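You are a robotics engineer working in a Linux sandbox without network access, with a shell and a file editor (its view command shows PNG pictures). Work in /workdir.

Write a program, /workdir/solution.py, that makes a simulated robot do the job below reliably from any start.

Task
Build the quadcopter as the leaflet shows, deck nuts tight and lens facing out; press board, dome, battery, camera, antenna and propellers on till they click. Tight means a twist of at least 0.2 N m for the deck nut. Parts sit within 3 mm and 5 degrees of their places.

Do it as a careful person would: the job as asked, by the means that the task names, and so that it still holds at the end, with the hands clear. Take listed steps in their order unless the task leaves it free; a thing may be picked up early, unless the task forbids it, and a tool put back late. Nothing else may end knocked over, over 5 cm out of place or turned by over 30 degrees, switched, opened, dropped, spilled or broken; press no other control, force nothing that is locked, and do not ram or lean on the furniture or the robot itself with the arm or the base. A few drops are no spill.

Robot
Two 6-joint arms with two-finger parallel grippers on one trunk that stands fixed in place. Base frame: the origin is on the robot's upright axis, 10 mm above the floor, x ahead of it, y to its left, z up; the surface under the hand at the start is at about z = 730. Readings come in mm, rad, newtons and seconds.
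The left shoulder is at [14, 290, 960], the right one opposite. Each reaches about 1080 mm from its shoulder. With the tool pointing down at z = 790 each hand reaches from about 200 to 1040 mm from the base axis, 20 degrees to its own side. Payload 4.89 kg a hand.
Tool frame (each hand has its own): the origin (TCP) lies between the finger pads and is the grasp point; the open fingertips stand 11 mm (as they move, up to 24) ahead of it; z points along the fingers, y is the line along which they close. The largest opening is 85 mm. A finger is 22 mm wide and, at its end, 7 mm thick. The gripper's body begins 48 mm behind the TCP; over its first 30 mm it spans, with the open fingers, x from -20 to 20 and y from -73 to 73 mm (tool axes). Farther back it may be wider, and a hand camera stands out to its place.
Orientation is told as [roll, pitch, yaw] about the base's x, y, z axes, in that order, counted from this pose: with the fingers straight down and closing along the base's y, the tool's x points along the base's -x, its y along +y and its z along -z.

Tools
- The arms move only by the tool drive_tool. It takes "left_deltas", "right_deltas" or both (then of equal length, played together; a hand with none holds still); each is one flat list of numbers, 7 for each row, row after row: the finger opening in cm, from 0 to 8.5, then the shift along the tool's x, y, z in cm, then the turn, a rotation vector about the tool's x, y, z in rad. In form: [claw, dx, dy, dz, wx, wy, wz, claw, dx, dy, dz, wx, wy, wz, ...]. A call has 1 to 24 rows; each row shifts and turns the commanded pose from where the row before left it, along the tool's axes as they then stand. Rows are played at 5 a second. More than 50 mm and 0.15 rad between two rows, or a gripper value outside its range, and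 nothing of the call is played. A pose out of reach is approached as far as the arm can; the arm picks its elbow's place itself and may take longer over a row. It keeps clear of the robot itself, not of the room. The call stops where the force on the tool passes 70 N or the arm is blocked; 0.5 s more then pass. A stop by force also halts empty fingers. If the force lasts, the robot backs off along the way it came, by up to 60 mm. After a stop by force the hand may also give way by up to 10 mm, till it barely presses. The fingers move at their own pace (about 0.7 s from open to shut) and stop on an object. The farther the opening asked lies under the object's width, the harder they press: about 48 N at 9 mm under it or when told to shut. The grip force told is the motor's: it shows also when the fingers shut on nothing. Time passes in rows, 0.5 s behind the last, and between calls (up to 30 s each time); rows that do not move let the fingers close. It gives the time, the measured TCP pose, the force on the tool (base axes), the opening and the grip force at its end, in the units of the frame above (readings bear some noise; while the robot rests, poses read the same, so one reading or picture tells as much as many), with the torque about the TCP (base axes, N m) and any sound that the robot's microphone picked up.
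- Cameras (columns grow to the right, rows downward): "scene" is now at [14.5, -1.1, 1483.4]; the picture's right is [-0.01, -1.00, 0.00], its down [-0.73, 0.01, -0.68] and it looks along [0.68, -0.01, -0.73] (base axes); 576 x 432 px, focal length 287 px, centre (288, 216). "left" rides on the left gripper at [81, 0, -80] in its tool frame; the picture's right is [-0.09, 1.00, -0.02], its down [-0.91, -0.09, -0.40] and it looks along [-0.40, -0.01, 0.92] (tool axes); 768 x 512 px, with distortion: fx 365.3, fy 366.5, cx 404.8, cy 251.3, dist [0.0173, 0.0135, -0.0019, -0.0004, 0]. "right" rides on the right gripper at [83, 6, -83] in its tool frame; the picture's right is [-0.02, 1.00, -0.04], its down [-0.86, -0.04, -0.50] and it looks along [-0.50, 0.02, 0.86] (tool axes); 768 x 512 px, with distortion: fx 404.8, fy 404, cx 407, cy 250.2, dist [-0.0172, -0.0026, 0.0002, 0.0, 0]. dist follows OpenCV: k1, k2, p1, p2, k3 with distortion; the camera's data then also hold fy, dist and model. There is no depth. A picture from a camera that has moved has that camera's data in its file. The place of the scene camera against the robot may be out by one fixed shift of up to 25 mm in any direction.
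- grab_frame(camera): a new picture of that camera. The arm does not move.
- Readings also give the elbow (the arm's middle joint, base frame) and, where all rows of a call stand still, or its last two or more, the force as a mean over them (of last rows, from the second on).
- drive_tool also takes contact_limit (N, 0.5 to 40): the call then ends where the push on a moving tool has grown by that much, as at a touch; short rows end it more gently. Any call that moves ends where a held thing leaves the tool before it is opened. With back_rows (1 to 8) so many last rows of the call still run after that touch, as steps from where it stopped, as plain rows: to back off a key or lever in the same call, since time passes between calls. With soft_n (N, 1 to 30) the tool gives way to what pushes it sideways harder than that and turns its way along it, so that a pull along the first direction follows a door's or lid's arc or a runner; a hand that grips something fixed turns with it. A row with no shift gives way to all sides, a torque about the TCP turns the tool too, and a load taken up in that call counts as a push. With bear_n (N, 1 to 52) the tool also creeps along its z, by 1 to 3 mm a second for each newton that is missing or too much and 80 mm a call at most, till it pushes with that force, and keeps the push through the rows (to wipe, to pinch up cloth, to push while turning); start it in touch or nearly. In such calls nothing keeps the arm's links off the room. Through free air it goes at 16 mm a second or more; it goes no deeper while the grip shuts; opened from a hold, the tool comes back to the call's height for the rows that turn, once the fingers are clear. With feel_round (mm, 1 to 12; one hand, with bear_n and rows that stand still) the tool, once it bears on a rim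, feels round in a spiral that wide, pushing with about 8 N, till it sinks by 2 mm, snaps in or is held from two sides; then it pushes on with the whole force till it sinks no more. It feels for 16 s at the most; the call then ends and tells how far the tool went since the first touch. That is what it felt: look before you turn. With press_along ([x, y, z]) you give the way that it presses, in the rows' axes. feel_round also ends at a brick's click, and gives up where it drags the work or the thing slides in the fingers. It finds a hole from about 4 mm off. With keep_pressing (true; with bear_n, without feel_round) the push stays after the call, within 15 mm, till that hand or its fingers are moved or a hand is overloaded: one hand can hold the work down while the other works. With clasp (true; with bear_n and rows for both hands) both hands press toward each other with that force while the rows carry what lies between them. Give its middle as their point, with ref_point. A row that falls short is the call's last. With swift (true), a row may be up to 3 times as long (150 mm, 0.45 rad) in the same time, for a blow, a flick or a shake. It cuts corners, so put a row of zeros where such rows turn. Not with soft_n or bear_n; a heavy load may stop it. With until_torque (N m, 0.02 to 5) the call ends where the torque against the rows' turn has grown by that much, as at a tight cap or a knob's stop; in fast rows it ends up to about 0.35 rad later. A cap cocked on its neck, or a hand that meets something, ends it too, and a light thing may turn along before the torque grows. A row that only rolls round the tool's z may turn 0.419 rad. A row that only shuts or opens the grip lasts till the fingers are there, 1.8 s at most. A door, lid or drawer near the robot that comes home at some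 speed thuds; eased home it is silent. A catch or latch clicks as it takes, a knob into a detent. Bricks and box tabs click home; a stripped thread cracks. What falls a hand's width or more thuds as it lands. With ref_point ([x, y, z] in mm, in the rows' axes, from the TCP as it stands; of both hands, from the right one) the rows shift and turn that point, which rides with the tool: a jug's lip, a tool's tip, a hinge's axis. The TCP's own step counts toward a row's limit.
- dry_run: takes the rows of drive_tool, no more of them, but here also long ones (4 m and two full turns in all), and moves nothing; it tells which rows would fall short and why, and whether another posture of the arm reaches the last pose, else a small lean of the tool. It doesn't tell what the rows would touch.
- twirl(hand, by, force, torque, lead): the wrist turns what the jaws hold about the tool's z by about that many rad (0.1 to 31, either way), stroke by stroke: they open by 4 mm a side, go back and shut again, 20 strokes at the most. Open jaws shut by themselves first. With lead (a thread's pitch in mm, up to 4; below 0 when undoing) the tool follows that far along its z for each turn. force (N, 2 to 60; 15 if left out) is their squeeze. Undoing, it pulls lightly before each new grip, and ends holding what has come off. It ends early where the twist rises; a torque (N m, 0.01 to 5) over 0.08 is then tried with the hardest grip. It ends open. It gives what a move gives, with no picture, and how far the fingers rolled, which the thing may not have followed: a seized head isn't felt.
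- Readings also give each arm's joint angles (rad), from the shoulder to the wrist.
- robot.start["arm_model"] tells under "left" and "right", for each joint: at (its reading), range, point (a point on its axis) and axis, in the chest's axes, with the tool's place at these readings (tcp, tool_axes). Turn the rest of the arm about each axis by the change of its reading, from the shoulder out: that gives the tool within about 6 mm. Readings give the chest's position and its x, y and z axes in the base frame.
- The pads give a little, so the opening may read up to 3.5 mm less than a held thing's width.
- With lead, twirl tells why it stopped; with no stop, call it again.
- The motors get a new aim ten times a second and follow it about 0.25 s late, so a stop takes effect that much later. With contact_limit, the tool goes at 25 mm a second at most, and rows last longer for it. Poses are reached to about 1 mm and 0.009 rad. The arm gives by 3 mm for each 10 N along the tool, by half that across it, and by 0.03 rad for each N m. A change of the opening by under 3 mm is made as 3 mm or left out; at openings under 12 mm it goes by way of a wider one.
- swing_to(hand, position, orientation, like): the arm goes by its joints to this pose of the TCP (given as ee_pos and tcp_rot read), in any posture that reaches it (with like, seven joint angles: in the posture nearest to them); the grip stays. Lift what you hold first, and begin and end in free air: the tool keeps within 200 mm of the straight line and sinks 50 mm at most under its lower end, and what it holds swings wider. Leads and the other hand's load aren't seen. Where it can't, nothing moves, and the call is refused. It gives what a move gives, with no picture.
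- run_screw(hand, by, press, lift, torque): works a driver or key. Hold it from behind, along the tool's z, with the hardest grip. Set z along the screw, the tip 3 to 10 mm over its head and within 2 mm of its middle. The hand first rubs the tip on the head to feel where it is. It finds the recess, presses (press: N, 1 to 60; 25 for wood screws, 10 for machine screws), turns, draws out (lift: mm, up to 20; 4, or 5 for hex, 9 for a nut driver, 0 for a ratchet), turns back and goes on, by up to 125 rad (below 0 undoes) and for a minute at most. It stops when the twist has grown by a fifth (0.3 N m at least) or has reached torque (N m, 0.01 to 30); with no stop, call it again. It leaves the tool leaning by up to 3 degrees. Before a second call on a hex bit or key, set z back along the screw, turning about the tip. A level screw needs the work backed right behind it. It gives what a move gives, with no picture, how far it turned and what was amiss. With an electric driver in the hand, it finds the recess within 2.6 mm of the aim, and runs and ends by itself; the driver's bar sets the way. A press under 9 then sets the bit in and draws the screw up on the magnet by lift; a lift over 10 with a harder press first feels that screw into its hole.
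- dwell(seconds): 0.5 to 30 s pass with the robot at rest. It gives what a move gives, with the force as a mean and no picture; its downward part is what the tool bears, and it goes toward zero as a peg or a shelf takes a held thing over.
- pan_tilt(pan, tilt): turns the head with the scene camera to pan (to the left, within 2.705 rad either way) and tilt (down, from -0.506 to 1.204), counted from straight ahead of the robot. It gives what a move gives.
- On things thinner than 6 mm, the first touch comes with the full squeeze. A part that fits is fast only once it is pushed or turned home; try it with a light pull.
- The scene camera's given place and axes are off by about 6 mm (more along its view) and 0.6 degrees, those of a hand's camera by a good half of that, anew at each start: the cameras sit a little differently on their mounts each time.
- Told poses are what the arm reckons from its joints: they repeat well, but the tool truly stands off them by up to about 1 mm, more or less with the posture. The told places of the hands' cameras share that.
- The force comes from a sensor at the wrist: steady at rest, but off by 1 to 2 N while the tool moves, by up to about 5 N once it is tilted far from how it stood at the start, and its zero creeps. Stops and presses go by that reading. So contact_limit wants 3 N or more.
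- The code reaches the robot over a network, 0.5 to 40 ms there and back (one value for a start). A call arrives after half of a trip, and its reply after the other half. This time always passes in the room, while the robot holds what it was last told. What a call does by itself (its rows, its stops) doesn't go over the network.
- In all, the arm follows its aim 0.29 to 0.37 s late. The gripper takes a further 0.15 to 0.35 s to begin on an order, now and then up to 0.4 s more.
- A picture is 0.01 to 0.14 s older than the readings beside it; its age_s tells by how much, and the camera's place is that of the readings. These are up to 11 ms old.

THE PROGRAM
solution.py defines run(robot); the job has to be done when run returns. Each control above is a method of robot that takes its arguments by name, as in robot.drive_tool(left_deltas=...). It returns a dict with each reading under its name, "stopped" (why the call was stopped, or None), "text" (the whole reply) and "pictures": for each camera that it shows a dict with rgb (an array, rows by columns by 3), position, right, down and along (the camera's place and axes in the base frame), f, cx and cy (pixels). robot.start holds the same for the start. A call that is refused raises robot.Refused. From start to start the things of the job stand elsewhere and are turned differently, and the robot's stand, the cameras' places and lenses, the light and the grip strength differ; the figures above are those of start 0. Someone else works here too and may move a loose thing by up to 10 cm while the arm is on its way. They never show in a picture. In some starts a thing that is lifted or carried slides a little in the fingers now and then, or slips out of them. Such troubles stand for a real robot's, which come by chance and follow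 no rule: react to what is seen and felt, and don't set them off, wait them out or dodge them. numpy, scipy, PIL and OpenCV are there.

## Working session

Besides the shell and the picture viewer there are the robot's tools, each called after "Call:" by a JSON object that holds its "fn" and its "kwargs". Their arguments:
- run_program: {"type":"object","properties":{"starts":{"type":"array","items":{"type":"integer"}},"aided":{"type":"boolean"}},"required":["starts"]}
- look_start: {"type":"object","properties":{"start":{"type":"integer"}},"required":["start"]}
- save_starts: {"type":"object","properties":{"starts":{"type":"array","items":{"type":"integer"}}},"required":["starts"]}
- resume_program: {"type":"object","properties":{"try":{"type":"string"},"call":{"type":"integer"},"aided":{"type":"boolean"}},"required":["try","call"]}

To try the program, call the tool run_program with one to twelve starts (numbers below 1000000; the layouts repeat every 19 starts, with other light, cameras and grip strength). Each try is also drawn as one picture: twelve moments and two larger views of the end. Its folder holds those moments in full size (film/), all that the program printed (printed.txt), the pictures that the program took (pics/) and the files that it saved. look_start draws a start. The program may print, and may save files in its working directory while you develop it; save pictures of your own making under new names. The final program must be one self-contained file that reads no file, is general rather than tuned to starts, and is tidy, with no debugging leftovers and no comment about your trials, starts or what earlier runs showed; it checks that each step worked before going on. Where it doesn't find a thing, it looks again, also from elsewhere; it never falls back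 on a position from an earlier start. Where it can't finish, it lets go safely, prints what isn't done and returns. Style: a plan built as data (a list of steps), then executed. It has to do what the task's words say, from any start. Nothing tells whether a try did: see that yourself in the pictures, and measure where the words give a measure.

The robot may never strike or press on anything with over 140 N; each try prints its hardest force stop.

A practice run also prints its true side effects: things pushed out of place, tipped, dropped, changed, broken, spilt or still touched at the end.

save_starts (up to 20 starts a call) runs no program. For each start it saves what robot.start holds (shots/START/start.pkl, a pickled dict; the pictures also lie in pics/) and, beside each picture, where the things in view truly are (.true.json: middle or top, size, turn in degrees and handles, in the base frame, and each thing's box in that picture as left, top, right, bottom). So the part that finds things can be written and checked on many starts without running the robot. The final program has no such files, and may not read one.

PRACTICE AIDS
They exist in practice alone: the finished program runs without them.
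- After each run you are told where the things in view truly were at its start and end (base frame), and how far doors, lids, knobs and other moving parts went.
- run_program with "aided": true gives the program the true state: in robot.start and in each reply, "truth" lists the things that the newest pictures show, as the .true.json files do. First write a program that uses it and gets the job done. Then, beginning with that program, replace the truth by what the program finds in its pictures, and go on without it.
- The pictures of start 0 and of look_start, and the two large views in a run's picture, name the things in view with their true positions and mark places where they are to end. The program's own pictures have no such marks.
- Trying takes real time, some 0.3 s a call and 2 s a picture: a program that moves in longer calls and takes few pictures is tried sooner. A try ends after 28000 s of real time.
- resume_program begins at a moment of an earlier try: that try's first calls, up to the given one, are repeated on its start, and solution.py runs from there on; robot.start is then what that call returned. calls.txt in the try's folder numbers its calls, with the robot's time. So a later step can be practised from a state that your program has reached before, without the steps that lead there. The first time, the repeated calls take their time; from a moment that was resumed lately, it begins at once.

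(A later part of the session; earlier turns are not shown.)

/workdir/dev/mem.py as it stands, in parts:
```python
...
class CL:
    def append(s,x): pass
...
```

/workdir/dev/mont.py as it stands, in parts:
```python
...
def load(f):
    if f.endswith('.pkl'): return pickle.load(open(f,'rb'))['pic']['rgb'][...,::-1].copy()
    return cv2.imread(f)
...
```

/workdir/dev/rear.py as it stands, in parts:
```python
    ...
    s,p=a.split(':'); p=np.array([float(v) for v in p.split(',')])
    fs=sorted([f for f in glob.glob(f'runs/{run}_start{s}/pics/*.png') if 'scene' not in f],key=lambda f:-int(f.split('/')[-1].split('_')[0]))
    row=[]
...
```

```bash
cd /workdir && ls -la --time-style=full-iso runs/057_start167 runs/057_start166 | cut -c24-; grep dwell runs/057_start167/calls.txt | tr '\n' ';'; echo; grep -v '#DBG' src/h_build.py | sed -n '/def place_of/,/def press_on/p'
```

```text
ent    4096 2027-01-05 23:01:08.269266077 +0000 .
ent    4096 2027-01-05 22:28:48.729353179 +0000 ..
ent   21133 1970-01-01 00:00:00.000000000 +0000 calls.txt
ent    4096 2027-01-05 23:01:08.177266081 +0000 film
ent 1619809 1970-01-01 00:00:00.000000000 +0000 film.png
ent   20480 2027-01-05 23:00:43.274006993 +0000 pics
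ent      94 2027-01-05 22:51:33.765291877 +0000 printed.txt
ent  122661 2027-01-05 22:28:48.739225946 +0000 solution.py



ent    4096 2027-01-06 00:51:35.704968446 +0000 .
ent    4096 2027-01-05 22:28:48.729353179 +0000 ..
ent   81886 1970-01-01 00:00:00.000000000 +0000 calls.txt
ent    4096 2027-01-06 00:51:35.280968465 +0000 film
ent 1571379 1970-01-01 00:00:00.000000000 +0000 film.png
ent   94208 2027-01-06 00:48:33.578871577 +0000 pics
ent     676 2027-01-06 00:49:07.071119049 +0000 printed.txt
ent  122661 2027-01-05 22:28:04.198946286 +0000 solution.py
389 724.0 s dwell;392 728.3 s dwell;496 910.0 s dwell;499 914.1 s dwell;591 1074.4 s dwell;594 1078.7 s dwell;641 1143.2 s dwell;644 1147.5 s dwell;767 1355.0 s dwell;770 1359.3 s dwell;812 1425.3 s dwell;815 1429.9 s dwell;862 1503.1 s dwell;865 1508.0 s dwell;945 1620.9 s dwell;947 1622.8 s dwell;1017 1725.5 s dwell;1019 1727.4 s dwell;1062 1798.5 s dwell;1064 1800.4 s dwell;1264 2216.8 s dwell;1266 2218.7 s dwell;1562 2872.2 s dwell;1564 2874.0 s dwell;1761 3342.1 s dwell;1763 3344.0 s dwell;1951 3848.6 s dwell;1953 3850.4 s dwell;2149 4347.9 s dwell;2151 4349.8 s dwell;2347 4846.9 s dwell;2349 4848.8 s dwell;2551 5376.4 s dwell;2553 5378.3 s dwell;2752 5907.1 s dwell;2754 5909.0 s dwell;2947 6431.0 s dwell;2949 6432.9 s dwell;3150 6939.1 s dwell;3152 6941.0 s dwell;3347 7452.1 s dwell;3349 7453.9 s dwell;
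    def place_of(self, seat):
        """The pose that a seat's part is to have."""
        host = self.frame.pose @ self.fitted.get(seat.host, np.eye(4))
        return host @ shift(*(self.table.scale - 1) * seat.pose[:3, 3]) @ seat.pose

    def spins(self, seat):
        """The turns in which a part fits its seat."""
        folds = seat.kind.folds or 12
        return [turn(z=2 * np.pi * k / folds) for k in range(folds)]

    def bodies(self, *but):
        """The frame (seat None) and the fitted parts, but for some, as blockers."""
        return [(self.table.shapes[seat.kind if seat else FRAME], self.frame.pose @ pose, -0.1)
                for seat, pose in {None: np.eye(4), **self.fitted}.items() if seat not in but]

    def record(self, seat, pose):
        """Make a part one with the frame or, with no pose, count it as loose again."""
        if pose is None:
            del self.fitted[seat]
        else:
            spin = min(self.spins(seat), key=lambda spin: apart(pose @ spin, self.place_of(seat))[1])
            self.fitted[seat] = inverse(self.frame.pose) @ pose @ spin
        self.snags, self.tried = [], []
        used = Counter(seat.kind for seat in self.fitted)
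        self.loose = [kind for kind in LOOSE for _ in range(kind.count - used[kind])]
        members = [(FRAME, np.eye(4))] + [(seat.kind, pose) for seat, pose in self.fitted.items()]
        groups = [[apply(pose, self.table.scale * corners) for kind, pose in members for corners in kind.solids[group]]
                  for group in range(3)]
        self.frame.shape = Shape(*groups, pitch=2.5)

    def locate(self, views, seat, reaches=(5, 3, 2, 1.5)):
        """The pose of the bare frame (seat None) or of one fitted part, which has some play on it."""
        shape, pose = self.table.shapes[seat.kind if seat
                                        else FRAME], self.frame.pose @ self.fitted.get(seat, np.eye(4))
        return refine(views, shape, pose, RESTING, reaches, self.bodies(seat))

    def measure(self, _):
        """See from all round just how the fitted parts stand on the frame."""
        views = self.look_round(self.active, self.frame.middle)
        if not self.table.follow(self.frame, views, 10, 0.2):
            raise Setback("the quadcopter is not where it was")
        poses = {seat: self.locate(views, seat) for seat in (None, *self.fitted)}
        self.frame.pose = poses.pop(None)
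        for seat, pose in poses.items():
            self.record(seat, pose)
        self.rigid = True

    def sight(self, view, seat):
        """Find the quadcopter in a picture and then, more exactly, the seat's host. Gives the seat's pose."""
        view.blockers += [(gripper(round(hand.width)), hand.pose, 3) for hand in self.hands if hand.steadying]
        if not any(self.table.follow(self.frame, [view], *search) for search in ((5, 0.06), (20, 0.4), (2, 0, FAINT))):
            raise Setback("the quadcopter is not where it was")
        if seat.host:
            self.fitted[seat.host] = inverse(self.frame.pose) @ self.locate([view], seat.host)
        elif not self.rigid:
            self.frame.pose = self.locate([view], None, (2, 1.5))
        return self.place_of(seat)

    def sits(self, views, seat):
        """Whether pictures show a fitted part on its seat."""
        shape, others = self.table.shapes[seat.kind], self.bodies(seat) + [part.body() for part in self.intruders()]
        found = self.frame.pose @ self.fitted[seat]
        if len(views) > 1:
            found = align(views, shape, found, 2, 0.7, 0.06, others)
        found = refine(views, shape, found, (0.1, 0.1, 2, 0.003, 0.003, 0.05), (5, 3, 2, 1.5), others)
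        score, gap = edge_score(views, shape, found, others) / seat.kind.crisp, (found - self.place_of(seat))[2, 3]
        return score > FAINT and gap < 2.5 if seat in self.fast else score > FAIR and gap < seat.play

    def inspect(self, hand, seat):
        """After a hand has let a fitted part go: note whether it has clicked, and see that it sits."""
        if "snap" in hand.heard:
            self.fast.add(seat)
        view = hand.look()
        self.sight(view, seat)
        if not self.sits([view], seat):
            raise Setback(f"the {seat.kind.name} does not seem to sit on its seat")

    def review(self, views):
        """Also see that the parts that only lie on their seats still do."""
        super().review(views)
        for seat in [seat for seat in self.fitted if seat not in self.fast]:
            pose = self.frame.pose @ self.fitted[seat]
            near = [view for view in in_sight(views, self.table.shapes[seat.kind], pose)
                    if norm(view.eye - pose[:3, 3]) < 300]
            if len(near) > 1 and not self.sits(near, seat):
                self.record(seat, None)

    # Laying a part on its seat

    def way_on(self, seat, grasps):
        """The best way from one of some grasps to a seat, or None. The hand's camera should end over the frame."""
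        ways = []
        for way, spin in itertools.product(sorted(grasps, key=lambda way: way.cost)[:8], self.spins(seat)):
            goal = self.place_of(seat) @ spin
            aside = norm((goal @ way.grip @ way.hand.mount - self.frame.pose)[:2, 3])
            ways.append(self.onward(way, goal, 0.004 * aside))
        return cheapest(ways)

    def fetch(self, seat):
        """Take a part for a seat, after righting it or clearing the way if need be. None if one lies on the seat."""
        before = set(self.fitted)
        for moves in range(12):
            if not self.frame.rests:
                self.take_site(self.frame)
            self.site = painted(footprint(self.frame.pose))
            parts = sorted(self.intruders(),
                           key=lambda part: (part.kind is seat.kind, -part.middle[2]))[:1] or self.parts_of(seat.kind)
            if before - set(self.fitted):
                raise Setback("a part that was fitted has come off again")
            for part in self.table.parts:
                if part.kind is seat.kind and self.lies_on(part, seat):
                    self.table.parts.remove(part)
                    return self.record(seat, part.pose)
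            grasps = [way for part in parts if part.kind is seat.kind and part.upright
                      for way in self.grasps(part, self.grips(part.kind.grips))]
            way = self.way_on(seat, grasps)
            if way and not way.blockers:
                cramp = min(grasp.cost for grasp in grasps)
                detour = cramp > 2.5 and self.way_aside(way.part)
                if detour and detour.cost < cramp - 2:
                    self.move(detour)
                    continue
                self.pick(way)
                return way
            part = way.blockers[0] if way and self.frame not in way.blockers else parts[0]
            way = self.way_aside(part)
            if not way or self.frame in way.blockers and (part.rests or len(self.snags) > 2):
                self.take_site(part)
            elif part.upright and moves % 4 == 3:
                self.take_site()
            else:
                self.move(way)
        raise Setback(f"there is no way to bring the {seat.kind.name} to its seat")

    def askew(self, seat, pose):
        """Whether a part is turned off the ways in which it fits its seat."""
        turns = [abs(heading(inverse(self.place_of(seat) @ spin) @ pose)) for spin in self.spins(seat)]
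        return seat.kind.folds in (1, 2) and min(turns) > 0.06

    def lies_on(self, part, seat):
        """Whether a loose part has come to lie on its seat's pegs or in its rim."""
        miss = inverse(self.place_of(seat)) @ part.pose
        near = norm(miss[:2, 3]) < 1.5 and miss[2, 3] < seat.play
        return near and tilt(miss) < 0.1 and not self.askew(seat, part.pose)

    def home_in(self, hand, goal):
        """Bring the held part to a pose, as nearly as the arm's steps of a millimetre allow."""
        hand.line(goal @ inverse(hand.held.pose), 40, rest=1)
        for _ in range(3):
            miss = (goal - hand.pose @ hand.held.pose)[:2, 3]
            if np.abs(miss).max() < 0.6:
                break
            hand.line(shift(*miss.round()) @ hand.aim, rest=1)

    def hook_in(self, hand, seat, goal):
        """Dip one corner of the held part into its bay, draw it into the bay's corner and tip the part level."""
        half, goal = self.table.scale * np.array(seat.bay), inverse(self.frame.pose) @ goal
        signs = np.array(max(CORNERS, key=lambda signs: norm(apply(goal, [*half * signs, 0]))))
        corner, lean = goal @ shift(*half * signs), np.cross(UP, [*2.1 * signs / half, 0])

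        def tool(reach, height, share):
            dip = about(corner, [*reach * signs, height, *lean * share])
            return self.frame.pose @ dip @ goal @ inverse(hand.held.pose)

        hand.feel(tool(-2.5, 8, 1))
        if hand.feel(tool(-2.5, 2.3, 1), 15) < 1.2:
            hand.feel(tool(1.5, 2.3, 1), 8)
            self.sight(self.regard(hand), seat)
            hand.drive([tool(1.2, 2.3, share) for share in np.linspace(1, 0, 7)], rest=1, contact_limit=8)
        if tilt(hand.aim @ hand.held.pose) > 0.03:
            hand.line(tool(0, seat.lead + 2, 0), 30, rest=1)

    def enter(self, way, seat):
        """Lower the held part on to its pegs or into its rim."""
        hand, spin, lead = way.hand, inverse(self.place_of(seat)) @ way.goal, seat.lead * self.table.scale
        self.travel(hand, self.over(hand, way.goal @ inverse(hand.held.pose)))
        goal = self.sight(self.regard(hand), seat) @ spin
        if hand.feel(shift(z=lead + 4) @ goal @ inverse(hand.held.pose)) > 2:
            raise Setback(f"something is in the way of the {seat.kind.name}")
        hand.heard = ""

        def gap():
            return 0.0 if "snap" in hand.heard else (hand.pose @ hand.held.pose - goal)[2, 3]

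        for offset in [(0, 0), (0, 0), *ring(0.8, sides=4), *ring(1.4, sides=8)]:
            goal = shift(*offset[:2]) @ self.sight(self.regard(hand), seat) @ spin
            if seat.bay:
                self.hook_in(hand, seat, goal)
            else:
                self.home_in(hand, shift(z=lead + 2) @ goal)
            hand.feel(shift(z=-gap() - 2) @ hand.aim, 8)
            if gap() > seat.play:
                hand.bear(8)
            if seat.play < gap() < lead - 2:
                hand.bear(8, feel_round=2)
            if gap() <= seat.play:
                goal = self.sight(self.regard(hand), seat) @ spin
                pose = hand.pose @ hand.held.pose
                near = gap() <= seat.play + 1 and norm((pose - goal)[:2, 3]) < 2
                if "snap" in hand.heard or near and not self.askew(seat, pose):
                    return
            hand.line(shift(z=lead + 3 - gap()) @ hand.pose, 40, rest=1)
        raise Setback(f"the {seat.kind.name} does not go on to its seat")

    def lay(self, seat, push=False):
        """Put a part on its seat and, if told so, push it home before letting go."""
        way = seat not in self.fitted and self.fetch(seat)
        if not way:
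            return
        self.enter(way, seat)
        way.hand.push_home(FORCES * push)
        miss = inverse(self.place_of(seat)) @ self.let_go(way.hand).pose
        self.record(seat, self.place_of(seat) @ shift(z=seat.lead * (seat.play > seat.lead)) @ turn(z=heading(miss)))
        self.inspect(way.hand, seat)

    # Making it fast

    def approach(self, seat, grips):
        """Bring a free hand over a fitted part, with its camera away from the other hand. Gives its way."""
        part = Part(seat.kind, self.table.shapes[seat.kind], shift(z=3) @ self.frame.pose @ self.fitted[seat])
        ways = [way for way in self.grasps(part, grips) if not way.hand.steadying]
        for way in ways:
            tool = part.pose @ way.grip
            room = sum(apart(hand.pose, tool @ way.hand.mount)[0] for hand in self.hands if hand.steadying)
            way.cost += 0.2 * apart(way.hand.pose, tool)[1] - 0.05 * room
        if not (way := cheapest(ways)):
            self.take_site()
            raise Setback(f"the {seat.kind.name} was out of reach")
        self.travel(way.hand, shift(z=35) @ part.pose @ way.grip, way.width and way.width + MARGIN)
        self.sight(way.hand.look(), seat)
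        return way

    def steady(self, seat):
        """Keep the frame from tipping or turning: the hand on the side away from a seat grips a motor there or,
        while the arms are loose, rather the frame's own end."""
        scale, place, centre = self.table.scale, self.place_of(seat)[:3, 3], self.frame.pose[:3, 3]
        helper = max(self.hands, key=lambda hand: hand.sign * np.cross(place, centre)[2])
        holds = [(pose @ shift(scale * (MOTOR_RADIUS - HOLES_RADIUS), 0, 15 * scale) @ turn(y=lean), 24 * scale)
                 for lean in (0.45, 0.33)
                 for arm, pose in self.fitted.items() if arm.kind in ARMS and pose[0, 3] * seat.pose[0, 3] < 0]
        if seat.kind is NUT and seat.pose[0, 3] > 0:
            holds += [(shift(scale * BATTERY_X - 3, 0, 8) @ turn(z=np.pi) @ turn(y=lean), 70 * scale)
                      for lean in (0.5, 0.44)]
        grips = [(hold @ turn(z=np.pi) @ DOWN @ shift(z=-fingertip(width)), width) for hold, width in holds]
        ways = [way for way in self.grasps(self.frame, grips) if way.hand is helper]
        for way in ways:
            wrist = apply(self.frame.pose @ way.grip, -200 * UP)
            way.cost -= 0.05 * way.width + helper.sign * np.cross(unit(place), wrist)[2] / 200
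        if not (way := cheapest(ways)):
            self.take_site()
            raise Setback("nothing was within reach to hold the frame by")
        self.travel(helper, self.frame.pose @ way.grip @ shift(z=-45), way.width + MARGIN)
        self.sight(helper.look(), seat)
        if helper.feel(self.frame.pose @ way.grip) > 3:
            raise Setback("the fingers met something on their way to hold the frame")
        if helper.clamp(way.width) > 3:
            raise Setback("the frame is not well held")
        if seat.tips:
            helper.bear(14, keep_pressing=True)
        helper.steadying = True

    def press_on(self, seat):
```

```bash
cd /workdir && grep -v '#DBG' src/f_hand.py | sed -n '/^class Hand/,$p'; cat dev/build.py dev/load.py
```

```text
class Hand:
    """One arm with its gripper and camera."""

    def __init__(self, robot, side, sign):
        self.robot, self.side, self.sign, self.reply = robot, side, sign, robot.start
        self.parking = shift(330, sign * 560, 1020) @ DOWN
        self.home = np.array([600, sign * 300, 1000])  # here the arm moves most freely
        self.chain = Chain(robot.start["arm_model"][side], shift(*robot.start["chest position"]), self.parking)
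        self.aim = self.pose
        self.opening = WIDE
        self.correction = np.eye(4)
        self.mounts = [inverse(self.pose) @ View(robot.start["pictures"][side]).told]
        self.heard = ""
        self.held = None  # a part, with its pose in the tool's axes
        self.held_width = 0.0
        self.lost = None  # a part that the fingers have missed or dropped, with its last known pose
        self.steadying = False  # it holds the frame down for the other hand

    def reading(self, name):
        return np.array(self.reply[f"{self.side}_{name}"], float)

    @property
    def pose(self):
        angles = Rotation.from_euler("xyz", self.reading("tcp_rot")).as_rotvec()
        return shift(*self.reading("ee_pos")) @ turn(*angles) @ DOWN

    @property
    def width(self):
        return float(self.reading("grip_width"))

    @property
    def wrist(self):
        """The last joint's angle, counted about the tool's z."""
        return self.reading("joint angles")[-1] * np.sign(self.chain.axes[-1] @ self.chain.tool[:3, 2])

    @property
    def force(self):
        return self.reading("ft_force")

    @property
    def twist(self):
        return self.reading("torque")[2]

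    @property
    def mount(self):
        """The camera's told pose in the tool's axes."""
        mean = np.mean(self.mounts[:12], axis=0)
        return shift(*mean[:3, 3]) @ turn(*rotvec(mean))

    def outline(self, opening):
        """Points on the gripper and its camera, in the tool's axes."""
        return np.vstack([gripper(round(opening)).points, apply(self.mount, block(22, 22, -35, 3))])

    def take(self, reply):
        self.reply = reply
        self.heard += f" {reply.get('heard', '')}"
        return reply["stopped"]

    def drive(self, poses, opening=None, rest=0, **options):
        """Play tool poses, one for each row, and some rows of rest. Gives the reason if the move was stopped."""
        if opening is not None:
            self.opening = float(np.clip(opening, 0, WIDE))
        poses = list(poses) or [self.aim]
        poses += poses[-1:] * rest
        stopped = None
        for chunk in np.array_split(poses, -(-len(poses) // 24)):
            rows = []
            for pose in chunk:
                step = inverse(self.aim) @ pose
                rows += [self.opening / 10, *step[:3, 3] / 10, *rotvec(step)]
                self.aim = pose
            stopped = self.take(self.robot.drive_tool(**{f"{self.side}_deltas": [float(x) for x in rows]}, **options))
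            if stopped:
                break
        if stopped or "bear_n" in options:
            self.resync()
        elif norm(self.force) < 2.5:
            miss = inverse(self.aim) @ self.pose
            step, spin = miss[:3, 3], rotvec(miss)
            self.aim = self.aim @ nudge(np.r_[step * (norm(step) > 1.1), spin * (norm(spin) > 0.01)])
        if self.held and (self.width < 0.5 * self.held_width - 1 or "left the tool" in (stopped or "")):
            self.lost = self.part_with()
            raise Setback(f"the {self.lost.kind.name} has slipped out of the fingers")
        return stopped

    def part_with(self):
        """Count the hand as empty. Gives the part that it held, with its pose in the room."""
        part, self.held = self.held, None
        return replace(part, pose=self.pose @ part.pose, rests=True)

    def resync(self):
        """Take the commanded pose from the readings, allowing for how far the arm gives."""
        push = -self.pose[:3, :3].T @ self.force
        self.aim = self.pose @ shift(*GIVE * push * (norm(push) > 4))

    def line(self, pose, speed=200.0, **options):
        """Move straight to a tool pose, at a speed in mm a second."""
        start = self.aim
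        spin = rotvec(inverse(start) @ pose)
        way = pose[:3, 3] - start[:3, 3]
        rows = int(max(1, np.ceil(max(norm(way) * 5 / speed, norm(spin) / 0.14))))
        return self.drive([shift(*way * t) @ start @ turn(*spin * t) for t in np.arange(1, rows + 1) / rows], **options)

    def feel(self, pose, speed=25.0):
        """Move straight to a tool pose but stop at a touch. Gives how far short that has left the tool."""
        for _ in range(2):
            if self.line(pose, speed, rest=1, contact_limit=4):
                return apart(self.pose, pose)[0]
            if apart(self.aim, pose)[0] < 1:
                break
        return 0.0

    def back_off(self, distance):
        return self.line(self.aim @ shift(z=-distance), 60)

    def rise(self, height, speed=60.0):
        return self.line(shift(z=height) @ self.aim, speed)

    def roll(self, wrist, rate=0.4, **options):
        """Turn about the tool's z, by so many rad a row, till the wrist stands as told."""
        angle = wrist - self.wrist
        return self.drive([self.aim @ turn(z=t) for t in np.linspace(0, angle, 2 + int(abs(angle) / rate))[1:]],
                          **options)

    def bearing(self, force):
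        """Options for bearing down. The push leans toward the shoulder, since the arm gives outward under it."""
        inward = unit((self.chain.points[0] - self.aim[:3, 3]) * [1, 1, 0])
        return {"bear_n": force, "press_along": [float(x) for x in unit(0.13 * inward - UP) @ self.aim[:3, :3]]}

    def bear(self, force, rows=4, **options):
        self.drive([], rest=rows, **self.bearing(force), **options)

    def ease(self):
        """End a push."""
        if norm(self.force) > 15:
            self.bear(2)
        self.line(self.pose, rest=1)

    def push_home(self, forces):
        """Bear ever harder on a part till it clicks or the fingers slide over it, and ease off."""
        level = self.pose[2, 3]
        for force in forces:
            if "snap" not in self.heard and self.pose[2, 3] > level - 5:
                self.bear(force, 5)
        self.ease()

    def grip(self, opening):
        self.drive([], opening, rest=3)

    def clamp(self, width, enough=0):
        """Shut the fingers, step by step if some force is enough. Gives how far they are off a width."""
        for opening in (width - 4, width - 7.5, 0) if enough and width else (0,):
            self.grip(opening)
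            if self.reading("grasp_force") > enough:
                break
        return abs(self.width + (2.8 if enough else 1.3) - width)

    def route(self, pose, height, bow):
        """Tool poses up to a height, across with the joints' own turn and a bow toward the robot, and to a pose."""
        goal = self.chain.solve(pose)
        if goal is None:
            raise Setback("a pose is out of reach")
        now = self.reading("joint angles")[self.chain.used]
        first, last = (shift(z=max(0.0, height - end[2, 3])) @ end for end in (self.aim, pose))
        misses = [rotvec(inverse(self.chain.forward(joints)[0]) @ end) for joints, end in ((now, first), (goal, last))]
        fine = [shift(z=z) @ self.aim for z in np.arange(0, first[2, 3] - self.aim[2, 3], 3.0)]
        count = int(3 + max(apart(first, last)[0] / 3 + bow, np.abs(goal - now).sum() / 0.015))
        for angle in np.linspace(0, np.pi, count):
            t = (1 - np.cos(angle)) / 2
            between = self.chain.forward(now + t * (goal - now))[0] @ turn(*(1 - t) * misses[0] + t * misses[1])
            between[:3, 3] = (1 - t) * first[:3, 3] + t * last[:3, 3] - [bow * np.sin(angle), 0, 0]
            fine.append(between)
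        fine += [shift(z=z) @ pose for z in np.arange(0, last[2, 3] - pose[2, 3], 3.0)[::-1]]
        rows = [self.aim]
        for here, ahead in zip(fine, fine[1:]):
            distance, angle = apart(rows[-1], ahead)
            if distance > 45 or angle > 0.145 or abs(ahead[2, 3] - rows[-1][2, 3]) > 25:
                rows.append(here)
        return rows[1:] + [pose]

    def look(self):
        view = View(self.robot.grab_frame(camera=self.side)["pictures"][self.side], self.correction)
        self.mounts.append(inverse(self.pose) @ view.told)
        view.tool = view.told @ inverse(self.mount)
        view.blockers = [(gripper(round(self.width)), view.tool, 1.0)]
        return view
"""build.py [final] [state=path] [exp=file] [until=N] [setbacks=N] [skip=..] [first=N]"""
import sys,glob,base64
a=dict(x.split('=',1) if '=' in x else (x,1) for x in sys.argv[1:])
s=''.join(open(f).read() for f in sorted(glob.glob('/workdir/src/*.py')))
if 'final' in a: s=''.join(l for l in s.splitlines(True) if '#DBG' not in l)
else:
    st=a.pop('state',None);ex=a.pop('exp',None)
    s+=f"\nOPT={ {k:eval(v) for k,v in a.items()} }\nRESUME={base64.b64encode(open(st,'rb').read()) if st else None!r}\n"+open('/workdir/dev/dbg.py').read()+(open(ex).read() if ex else '')
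compile(s,'solution.py','exec');open('/workdir/solution.py','w').write(s);print(len(s.splitlines()),'lines')
import os
os.environ['OMP_NUM_THREADS']='1';os.environ['OPENBLAS_NUM_THREADS']='1'
import glob,time
for _f in sorted(glob.glob('/workdir/src/*.py')): exec(compile(open(_f).read(),_f,'exec'))
exec(open('/workdir/dev/tools.py').read())
def dbg(*a): print(*[round(float(x),3) if isinstance(x,(float,np.floating)) else x for x in a])
def P6(T): return np.r_[T[:3,3],np.degrees(rotvec(T))]
def loadv(f):
    d=pickle.load(open(f,'rb'));v=View.__new__(View)
    v.rgb=cv2.imdecode(d['png'],1).astype(np.float32)
    for k in ('told','pose','focal','centre','lens','tool','side','width'): setattr(v,k,d[k])
    v.fields={};v.blockers=[(gripper(round(v.width)),v.tool,1.0)];v.n=int(f[-8:-4]);return v
def loadrun(d):
    log,seen=pickle.load(open(d+'/log.pkl','rb'));V={}
    for k,n in log: V.setdefault(k,[]).append(loadv(f'{d}/v{n:04d}.pkl'))
    T={}
    for t in seen: T[(t['name'],*t['centre'])]=t
    return V,list(T.values())
def save(n,im): cv2.imwrite(f'/workdir/v/{n}.png',im)
def bgr(v): return np.ascontiguousarray(v.rgb[...,::-1]).astype(np.uint8)
_src=open('/workdir/dev/dbg.py').read()
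exec(_src[_src.index('def _seats'):_src.index('def _full')]+_src[_src.index('def restore'):_src.index('def dbg_mark')])
CANDS=[]
def rdir(r): return glob.glob(f'/workdir/runs/{r}*')[0]
class _R: start=pickle.load(open('/workdir/shots/0/start.pkl','rb'))
def at(r,n):
    """view n of run r and the builder's belief at the next picture"""
    d=rdir(r);v=loadv(f'{d}/v{n:04d}.pkl');return v,belief(f'{d}/v{n:04d}.pkl')
def belief(f):
    b=Builder(_R);b.plan=make_plan();restore(b,b.plan,pickle.load(open(f,'rb'))['state']);b.S=_seats(b.plan);return b
def full(r,n):
    import zlib
    d=pickle.loads(zlib.decompress(open(f'{rdir(r)}/state{n:04d}.z','rb').read()))
    class R: start=d['start']
    b=Builder(R);b.plan=make_plan();restore(b,b.plan,d);b.S=_seats(b.plan);return b
def shown(v,b,k=1):
    im=cv2.resize(bgr(v),None,fx=k,fy=k,interpolation=cv2.INTER_CUBIC)
    B=[(p.shape,p.pose,(0,255,0)) for p in b.table.parts]+[(h.held.shape,v.tool@h.held.pose,(255,0,255)) for h in b.hands if h.held]
    for s,p,c in B:
        for u in v.trace(s,p,v.edges_of(s,p,[(a,q,0) for a,q,_ in B if q is not p]))[0]: cv2.circle(im,tuple(int(x) for x in ((u+.5)*k-.5)*4),2,c,-1,cv2.LINE_AA,2)
    return im
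```

```bash
cd /workdir && cat > dev/sheet.py <<'E'
"""sheet.py RUNDIR firstcall lastcall [scale] [cols]: the pictures taken in those calls"""
import sys,glob,cv2,numpy as np
d=glob.glob(f'runs/{sys.argv[1]}*')[0];a,b=int(sys.argv[2]),int(sys.argv[3]);k=float((sys.argv[4:]+[0.4])[0]);cols=int((sys.argv[5:]+[5])[0])
calls=[int(l.split()[0]) for l in open(d+'/calls.txt') if 'grab_frame' in l]
fs=sorted([f for f in glob.glob(d+'/pics/*.png') if not f.split('/')[-1].startswith('000')],key=lambda f:int(f.split('/')[-1].split('_')[0]))
print(len(calls),len(fs))
ims=[]
for c,f in zip(calls,fs):
    if a<=c<=b:
        im=cv2.resize(cv2.imread(f),None,fx=k,fy=k,interpolation=cv2.INTER_AREA);cv2.putText(im,f'{c} {f.split("/")[-1][:-4]}',(4,16),0,.5,(0,255,255),1);ims.append(im)
while len(ims)%cols: ims.append(ims[0]*0)
cv2.imwrite('/tmp/sheet.png',np.vstack([np.hstack(ims[i:i+cols]) for i in range(0,len(ims),cols)]))
E
python dev/sheet.py 057_start167 895 1020 0.33 6
```

```text
1296 1296
```

View /tmp/sheet.png

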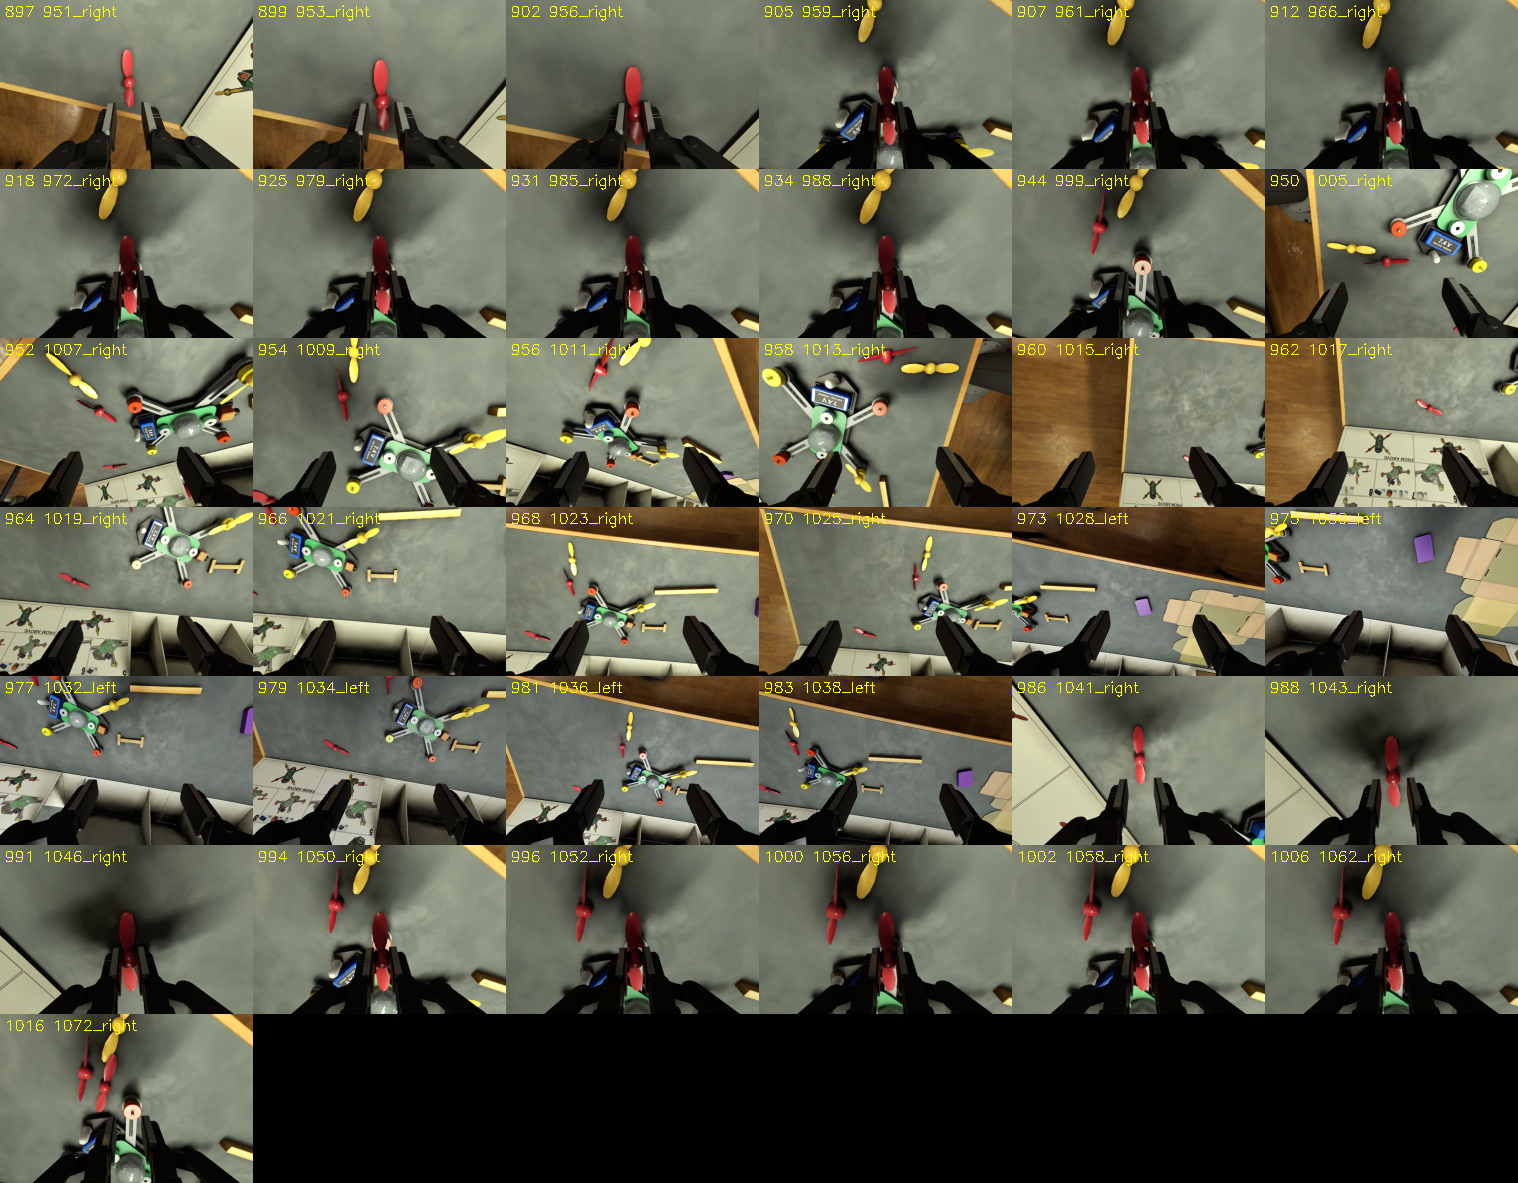

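```bash
cd /workdir && python - <<'E'
import cv2,numpy as np,json
d='runs/057_start167/pics/'
ims=[]
for n in (956,959,961,966,972,979,985,988,999,1052,1056,1062):
    im=cv2.imread(f'{d}{n}_right.png'); j=json.load(open(f'{d}{n}_right.json')); print(n,np.round(j['position'],1),np.round(j['along'],3))
    im=(255*(im/255.)**0.6).astype(np.uint8)
    im=cv2.resize(im[180:480,290:490],None,fx=1.6,fy=1.6,interpolation=cv2.INTER_CUBIC);cv2.putText(im,str(n),(4,16),0,.6,(0,255,255),2);ims.append(im)
cv2.imwrite('/tmp/sheet.png',np.vstack([np.hstack(ims[i:i+6]) for i in (0,6)]))
E
sed -n 903,945p runs/057_start167/calls.txt | tr '\n' ';'; cat dev/dbg.py
```

```text
956 [ 674.3 -423.2  843.2] [ 0.05  -0.457 -0.888]
959 [485.4 -93.  914.7] [ 0.437  0.137 -0.889]
961 [484.9 -92.9 892.8] [ 0.438  0.136 -0.889]
966 [482.2 -96.4 892.4] [ 0.435  0.145 -0.889]
972 [480.5 -98.6 891.7] [ 0.434  0.149 -0.889]
979 [ 479.2 -101.8  892.6] [ 0.425  0.162 -0.89 ]
985 [ 478.8 -102.6  891.8] [ 0.427  0.168 -0.888]
988 [ 478.1 -104.5  884.5] [ 0.426  0.171 -0.888]
999 [ 477.4 -104.6  919.1] [ 0.426  0.169 -0.889]
1052 [478.2 -99.7 892.3] [ 0.426  0.154 -0.891]
1056 [ 480.  -101.9  880.5] [ 0.429  0.162 -0.888]
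1062 [ 478.9 -100.   881.6] [ 0.43  0.15 -0.89]
903 1567.2 s drive_tool;904 1571.2 s drive_tool;905 1571.2 s grab_frame;906 1573.5 s drive_tool;907 1573.5 s grab_frame;908 1575.0 s drive_tool;909 1576.4 s drive_tool;910 1578.0 s drive_tool;911 1579.0 s drive_tool;912 1579.1 s grab_frame;913 1580.7 s drive_tool;914 1581.7 s drive_tool;915 1583.1 s drive_tool;916 1584.8 s drive_tool;917 1585.8 s drive_tool;918 1585.8 s grab_frame;919 1587.5 s drive_tool;920 1588.5 s drive_tool;921 1589.5 s drive_tool;922 1591.0 s drive_tool;923 1592.6 s drive_tool;924 1593.7 s drive_tool;925 1593.7 s grab_frame;926 1595.2 s drive_tool;927 1596.2 s drive_tool;928 1597.7 s drive_tool;929 1599.3 s drive_tool;930 1600.3 s drive_tool;931 1600.3 s grab_frame;932 1601.8 s drive_tool;933 1603.9 s drive_tool;934 1603.9 s grab_frame;935 1606.1 s drive_tool;936 1608.0 s drive_tool;937 1609.8 s drive_tool;938 1611.7 s drive_tool;939 1613.5 s drive_tool;940 1615.1 s drive_tool;941 1616.2 s drive_tool;942 1617.8 s drive_tool;943 1619.3 s drive_tool;944 1619.5 s grab_frame;945 1620.9 s dwell;import pickle as _pk, time as _tm, zlib as _zl, base64 as _b64, traceback as _tb
_C=[0];CANDS=[];_SB=[0]
_LOG=open('log.txt','w')
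def dbg(*a):
    with np.printoptions(suppress=True,precision=2,linewidth=250):
        print(f'[{_C[0]}]',' '.join(' '.join(str(round(float(x),2) if isinstance(x,(float,np.floating)) and abs(x-.95)>.06 else round(float(x),3) if isinstance(x,(float,np.floating)) else x) for x in a).split()),flush=True,file=_LOG)
def dbg_reply(h,r):
    _C[0]+=1
    ex={k:v for k,v in r.items() if k in ('heard','fingers rolled','strokes') or (k not in h.robot.start and 'allow' not in k and 'mean force' not in k and k!='truth' and not k.startswith('stopped in'))}
    dbg('.',h.side[0],r['clock'],h.reading('ee_pos'),'F',h.force,'Tz',h.reading('torque')[2],'w',h.width,r[h.side+'_grasp_force'],(r['stopped'] or '').split(': ',1)[-1][:90],ex or '')
def dbg_view(h,v):
    _C[0]+=1;v.n=_C[0]
    _pk.dump(dict(png=cv2.imencode('.png',v.rgb.astype(np.uint8))[1],told=v.told,pose=v.pose,focal=v.focal,centre=v.centre,lens=v.lens,tool=v.tool,width=h.width,side=h.side,state=_light()),open(f'v{_C[0]:04d}.pkl','wb'))
def P6(T): return np.r_[T[:3,3],np.degrees(rotvec(T))]
def dbg_table(b):
    tb=b.table
    im=np.zeros(GRID.shape[:2]+(3,),np.uint8);im[tb.mat]=90;im[b.site]=140;im[tb.wall<0]=(0,0,120);im[tb.clutter<0]=(0,160,255);im[tb.boxes<0]=(255,0,160)
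    for p in tb.parts:
        for s in p.shape.solids: paint(im,apply(p.pose,s),(0,255,0))
    cv2.imwrite(f'map{_C[0]:04d}.png',im)
    dbg('STOCK',len(tb.parts)-1,'of',len(b.loose),[(p.kind.name,round(p.score,2),p.rests) for p in tb.parts if p.score<SURE or not p.rests])
_B=[None,None]
def _part(p): return p and (p.kind.name,p.pose,p.rests,p.score)
def _light():
    b,plan=_B[:2]
    if b is None: return None
    return dict(z=b.table.z,scale=b.table.scale,parts=[_part(p) for p in b.table.parts],fitted=[(_sid(s,plan),p) for s,p in b.fitted.items()],fast=[_sid(s,plan) for s in b.fast],held=[_part(h.held) for h in b.hands],rigid=b.rigid)
def _seats(plan): return list(dict.fromkeys(st.seat for st in plan if st.seat))
def _sid(s,plan): return _seats(plan).index(s)
def _full(b,tag):
    tb=b.table
    d=dict(_light(),tag=tag,done=[i for i,s in enumerate(_B[1]) if s in _B[2]],setout=_B[1][1] in _B[2],active=b.hands.index(b.active),slipped=[_part(h.lost) for h in b.hands],snags=b.snags,call=_C[0],start={k:v for k,v in b.hands[0].robot.start.items() if k not in('truth',)},maps=[np.packbits(m) for m in (tb.mat,tb.wall<0,tb.clutter<0,tb.boxes<0,b.site)],
      hands=[{k:({a:c for a,c in v.items() if a not in('pictures','truth')} if k=='reply' else v) for k,v in vars(h).items() if k not in('robot','chain','held','parking','lost')} for h in b.hands])
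    d['start']['pictures']={k:dict(v,rgb=np.zeros((2,2,3),np.uint8)) for k,v in d['start']['pictures'].items()}
    open(f'state{_C[0]:04d}.z','wb').write(_zl.compress(_pk.dumps(d)))
def restore(b,plan,d):
    K={k.name:k for k in (FRAME,*LOOSE)};tb=b.table=Table(d['z'],d['scale']);S=_seats(plan)
    mk=lambda p:p and Part(K[p[0]],tb.shapes[K[p[0]]],*p[1:])
    tb.parts=[mk(p) for p in d['parts']]
    H=[mk(p) for p in d['held']];tb.parts+=[p for p in H if p]
    for i,p in d['fitted']: b.record(S[i],b.frame.pose@p)
    tb.parts=[p for p in tb.parts if p not in H]
    b.fast={S[i] for i in d['fast']};b.rigid=d.get('rigid',False)
    for h,p in zip(b.hands,H): h.held=p
    if 'maps' in d:
        m=[np.unpackbits(x)[:tb.mat.size].reshape(tb.mat.shape)>0 for x in d['maps']]
        tb.mat,b.site=m[0],m[4];tb.wall,tb.clutter,tb.boxes=map(distances,m[1:4])
        for h,v in zip(b.hands,d['hands']): vars(h).update(v)
        b.active=b.hands[d.get('active',0)];b.snags=d.get('snags',[])
        for h,p in zip(b.hands,d.get('slipped',())): h.lost=mk(p)
def dbg_mark(b,tag,*a): _full(b,tag);dbg('MARK',tag)
class Quit(BaseException): pass
def dbg_setback(e):
    _SB[0]+=1;dbg('SETBACK',e)
    if not isinstance(e,Setback): dbg('CRASH',_tb.format_exc())
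    if _SB[0]>=OPT.get('setbacks',99): _full(_B[0],'trouble');raise Quit
def dbg_begin(b,plan,done):
    _B[:]=b,list(plan),done
    if RESUME:
        restore(b,plan,RESUME);_C[0]=RESUME['call'];OPT.setdefault('in_order',RESUME['tag']!='trouble')
        done|={plan[i] for i in RESUME['done']} if 'done' in RESUME else {s for i,s in enumerate(plan) if i==0 or i==1 and RESUME.get('setout',True) or i in (9,12) and b.rigid or s.seat in (b.fitted if i<7 else b.fast)}
        if 'experiment' in globals(): experiment(b,plan)
    plan[:]=[s for i,s in enumerate(plan) if i not in OPT.get('skip',())]
def dbg_step(b,step,ok):
    i=_B[1].index(step)
    _full(b,i if ok else 'trouble');dbg('=====',i,step.text if ok else 'recover','cpu',_tm.process_time())
    if i>=OPT.get('until',99): raise Quit
    if _C[0]>OPT.get('calls',2600): raise Quit
_run=run
def run(robot):
    global RESUME
    if RESUME:
        RESUME=_pk.loads(_zl.decompress(_b64.b64decode(RESUME)));real=robot
        class R:
            start=RESUME['start']
            def __getattr__(s,k): return getattr(real,k)
        robot=R()
    try: _run(robot)
    except Quit: pass
    except Exception: dbg('CRASH',_tb.format_exc());raise
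    dbg('END')
```

View /tmp/sheet.png

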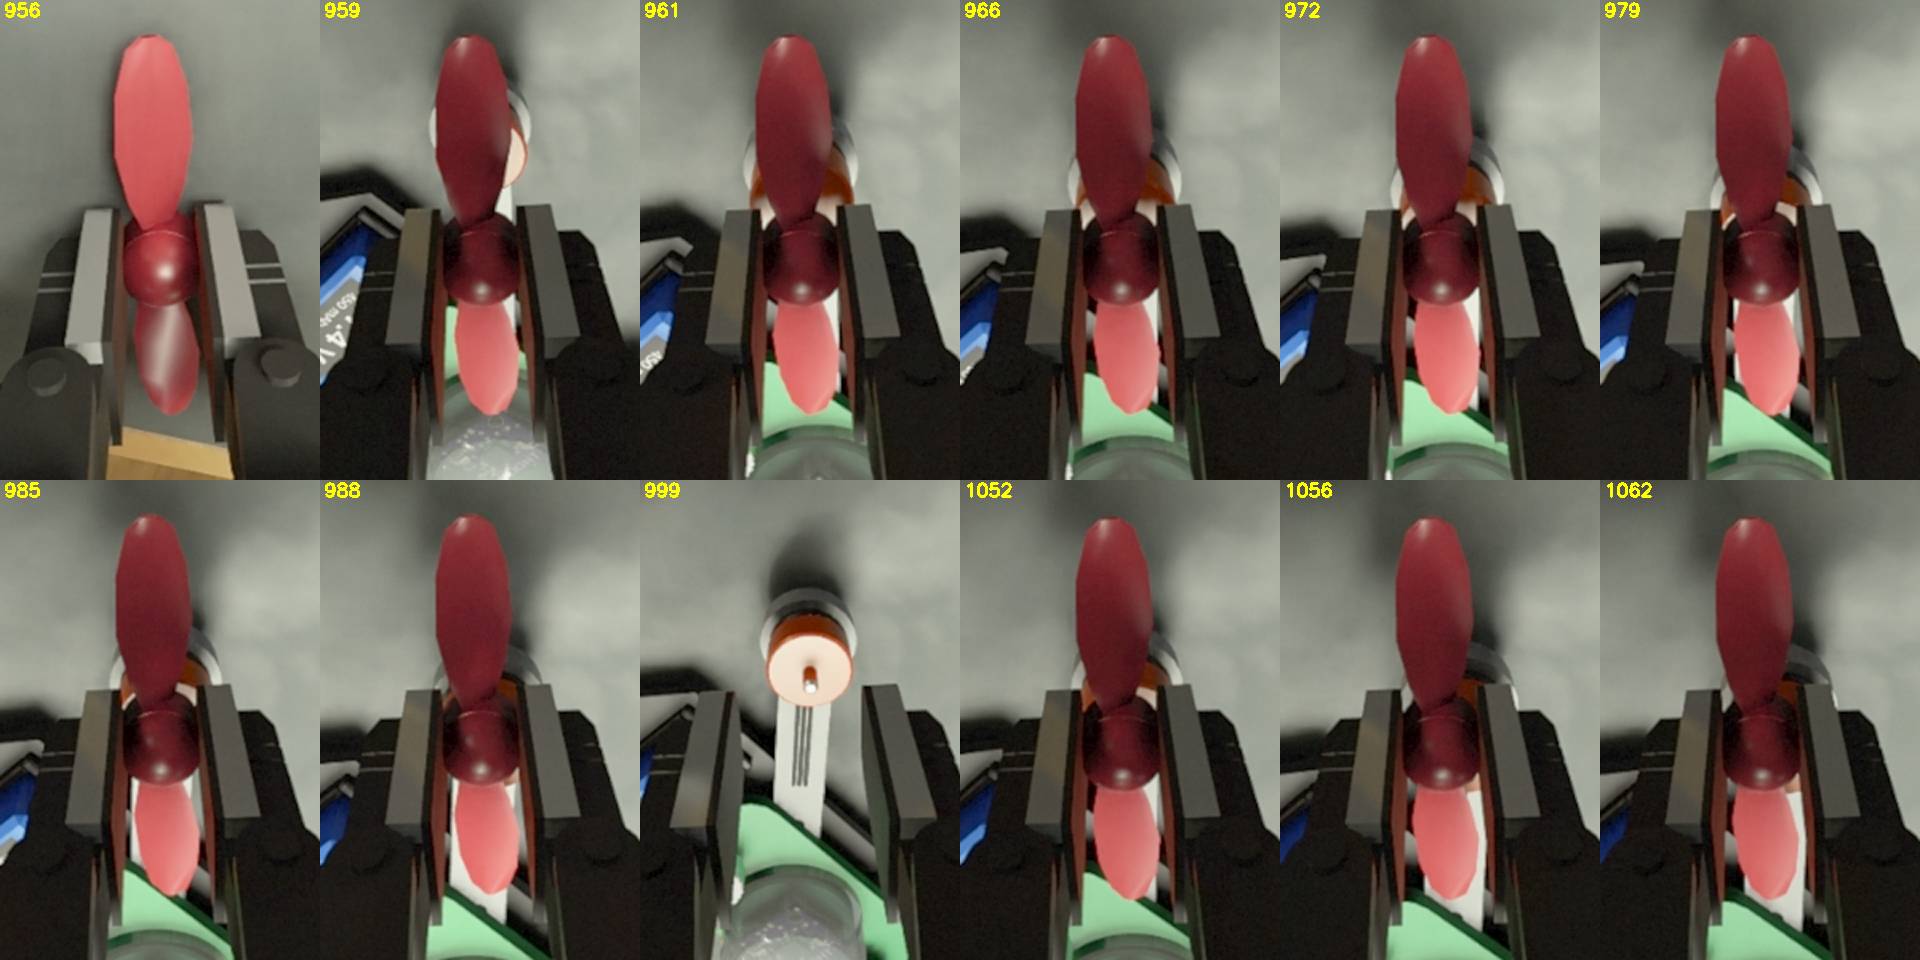

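```bash
cd /workdir && python dev/sheet.py 057_start167 1054 1280 0.25 9
```

```text
1296 1296
```

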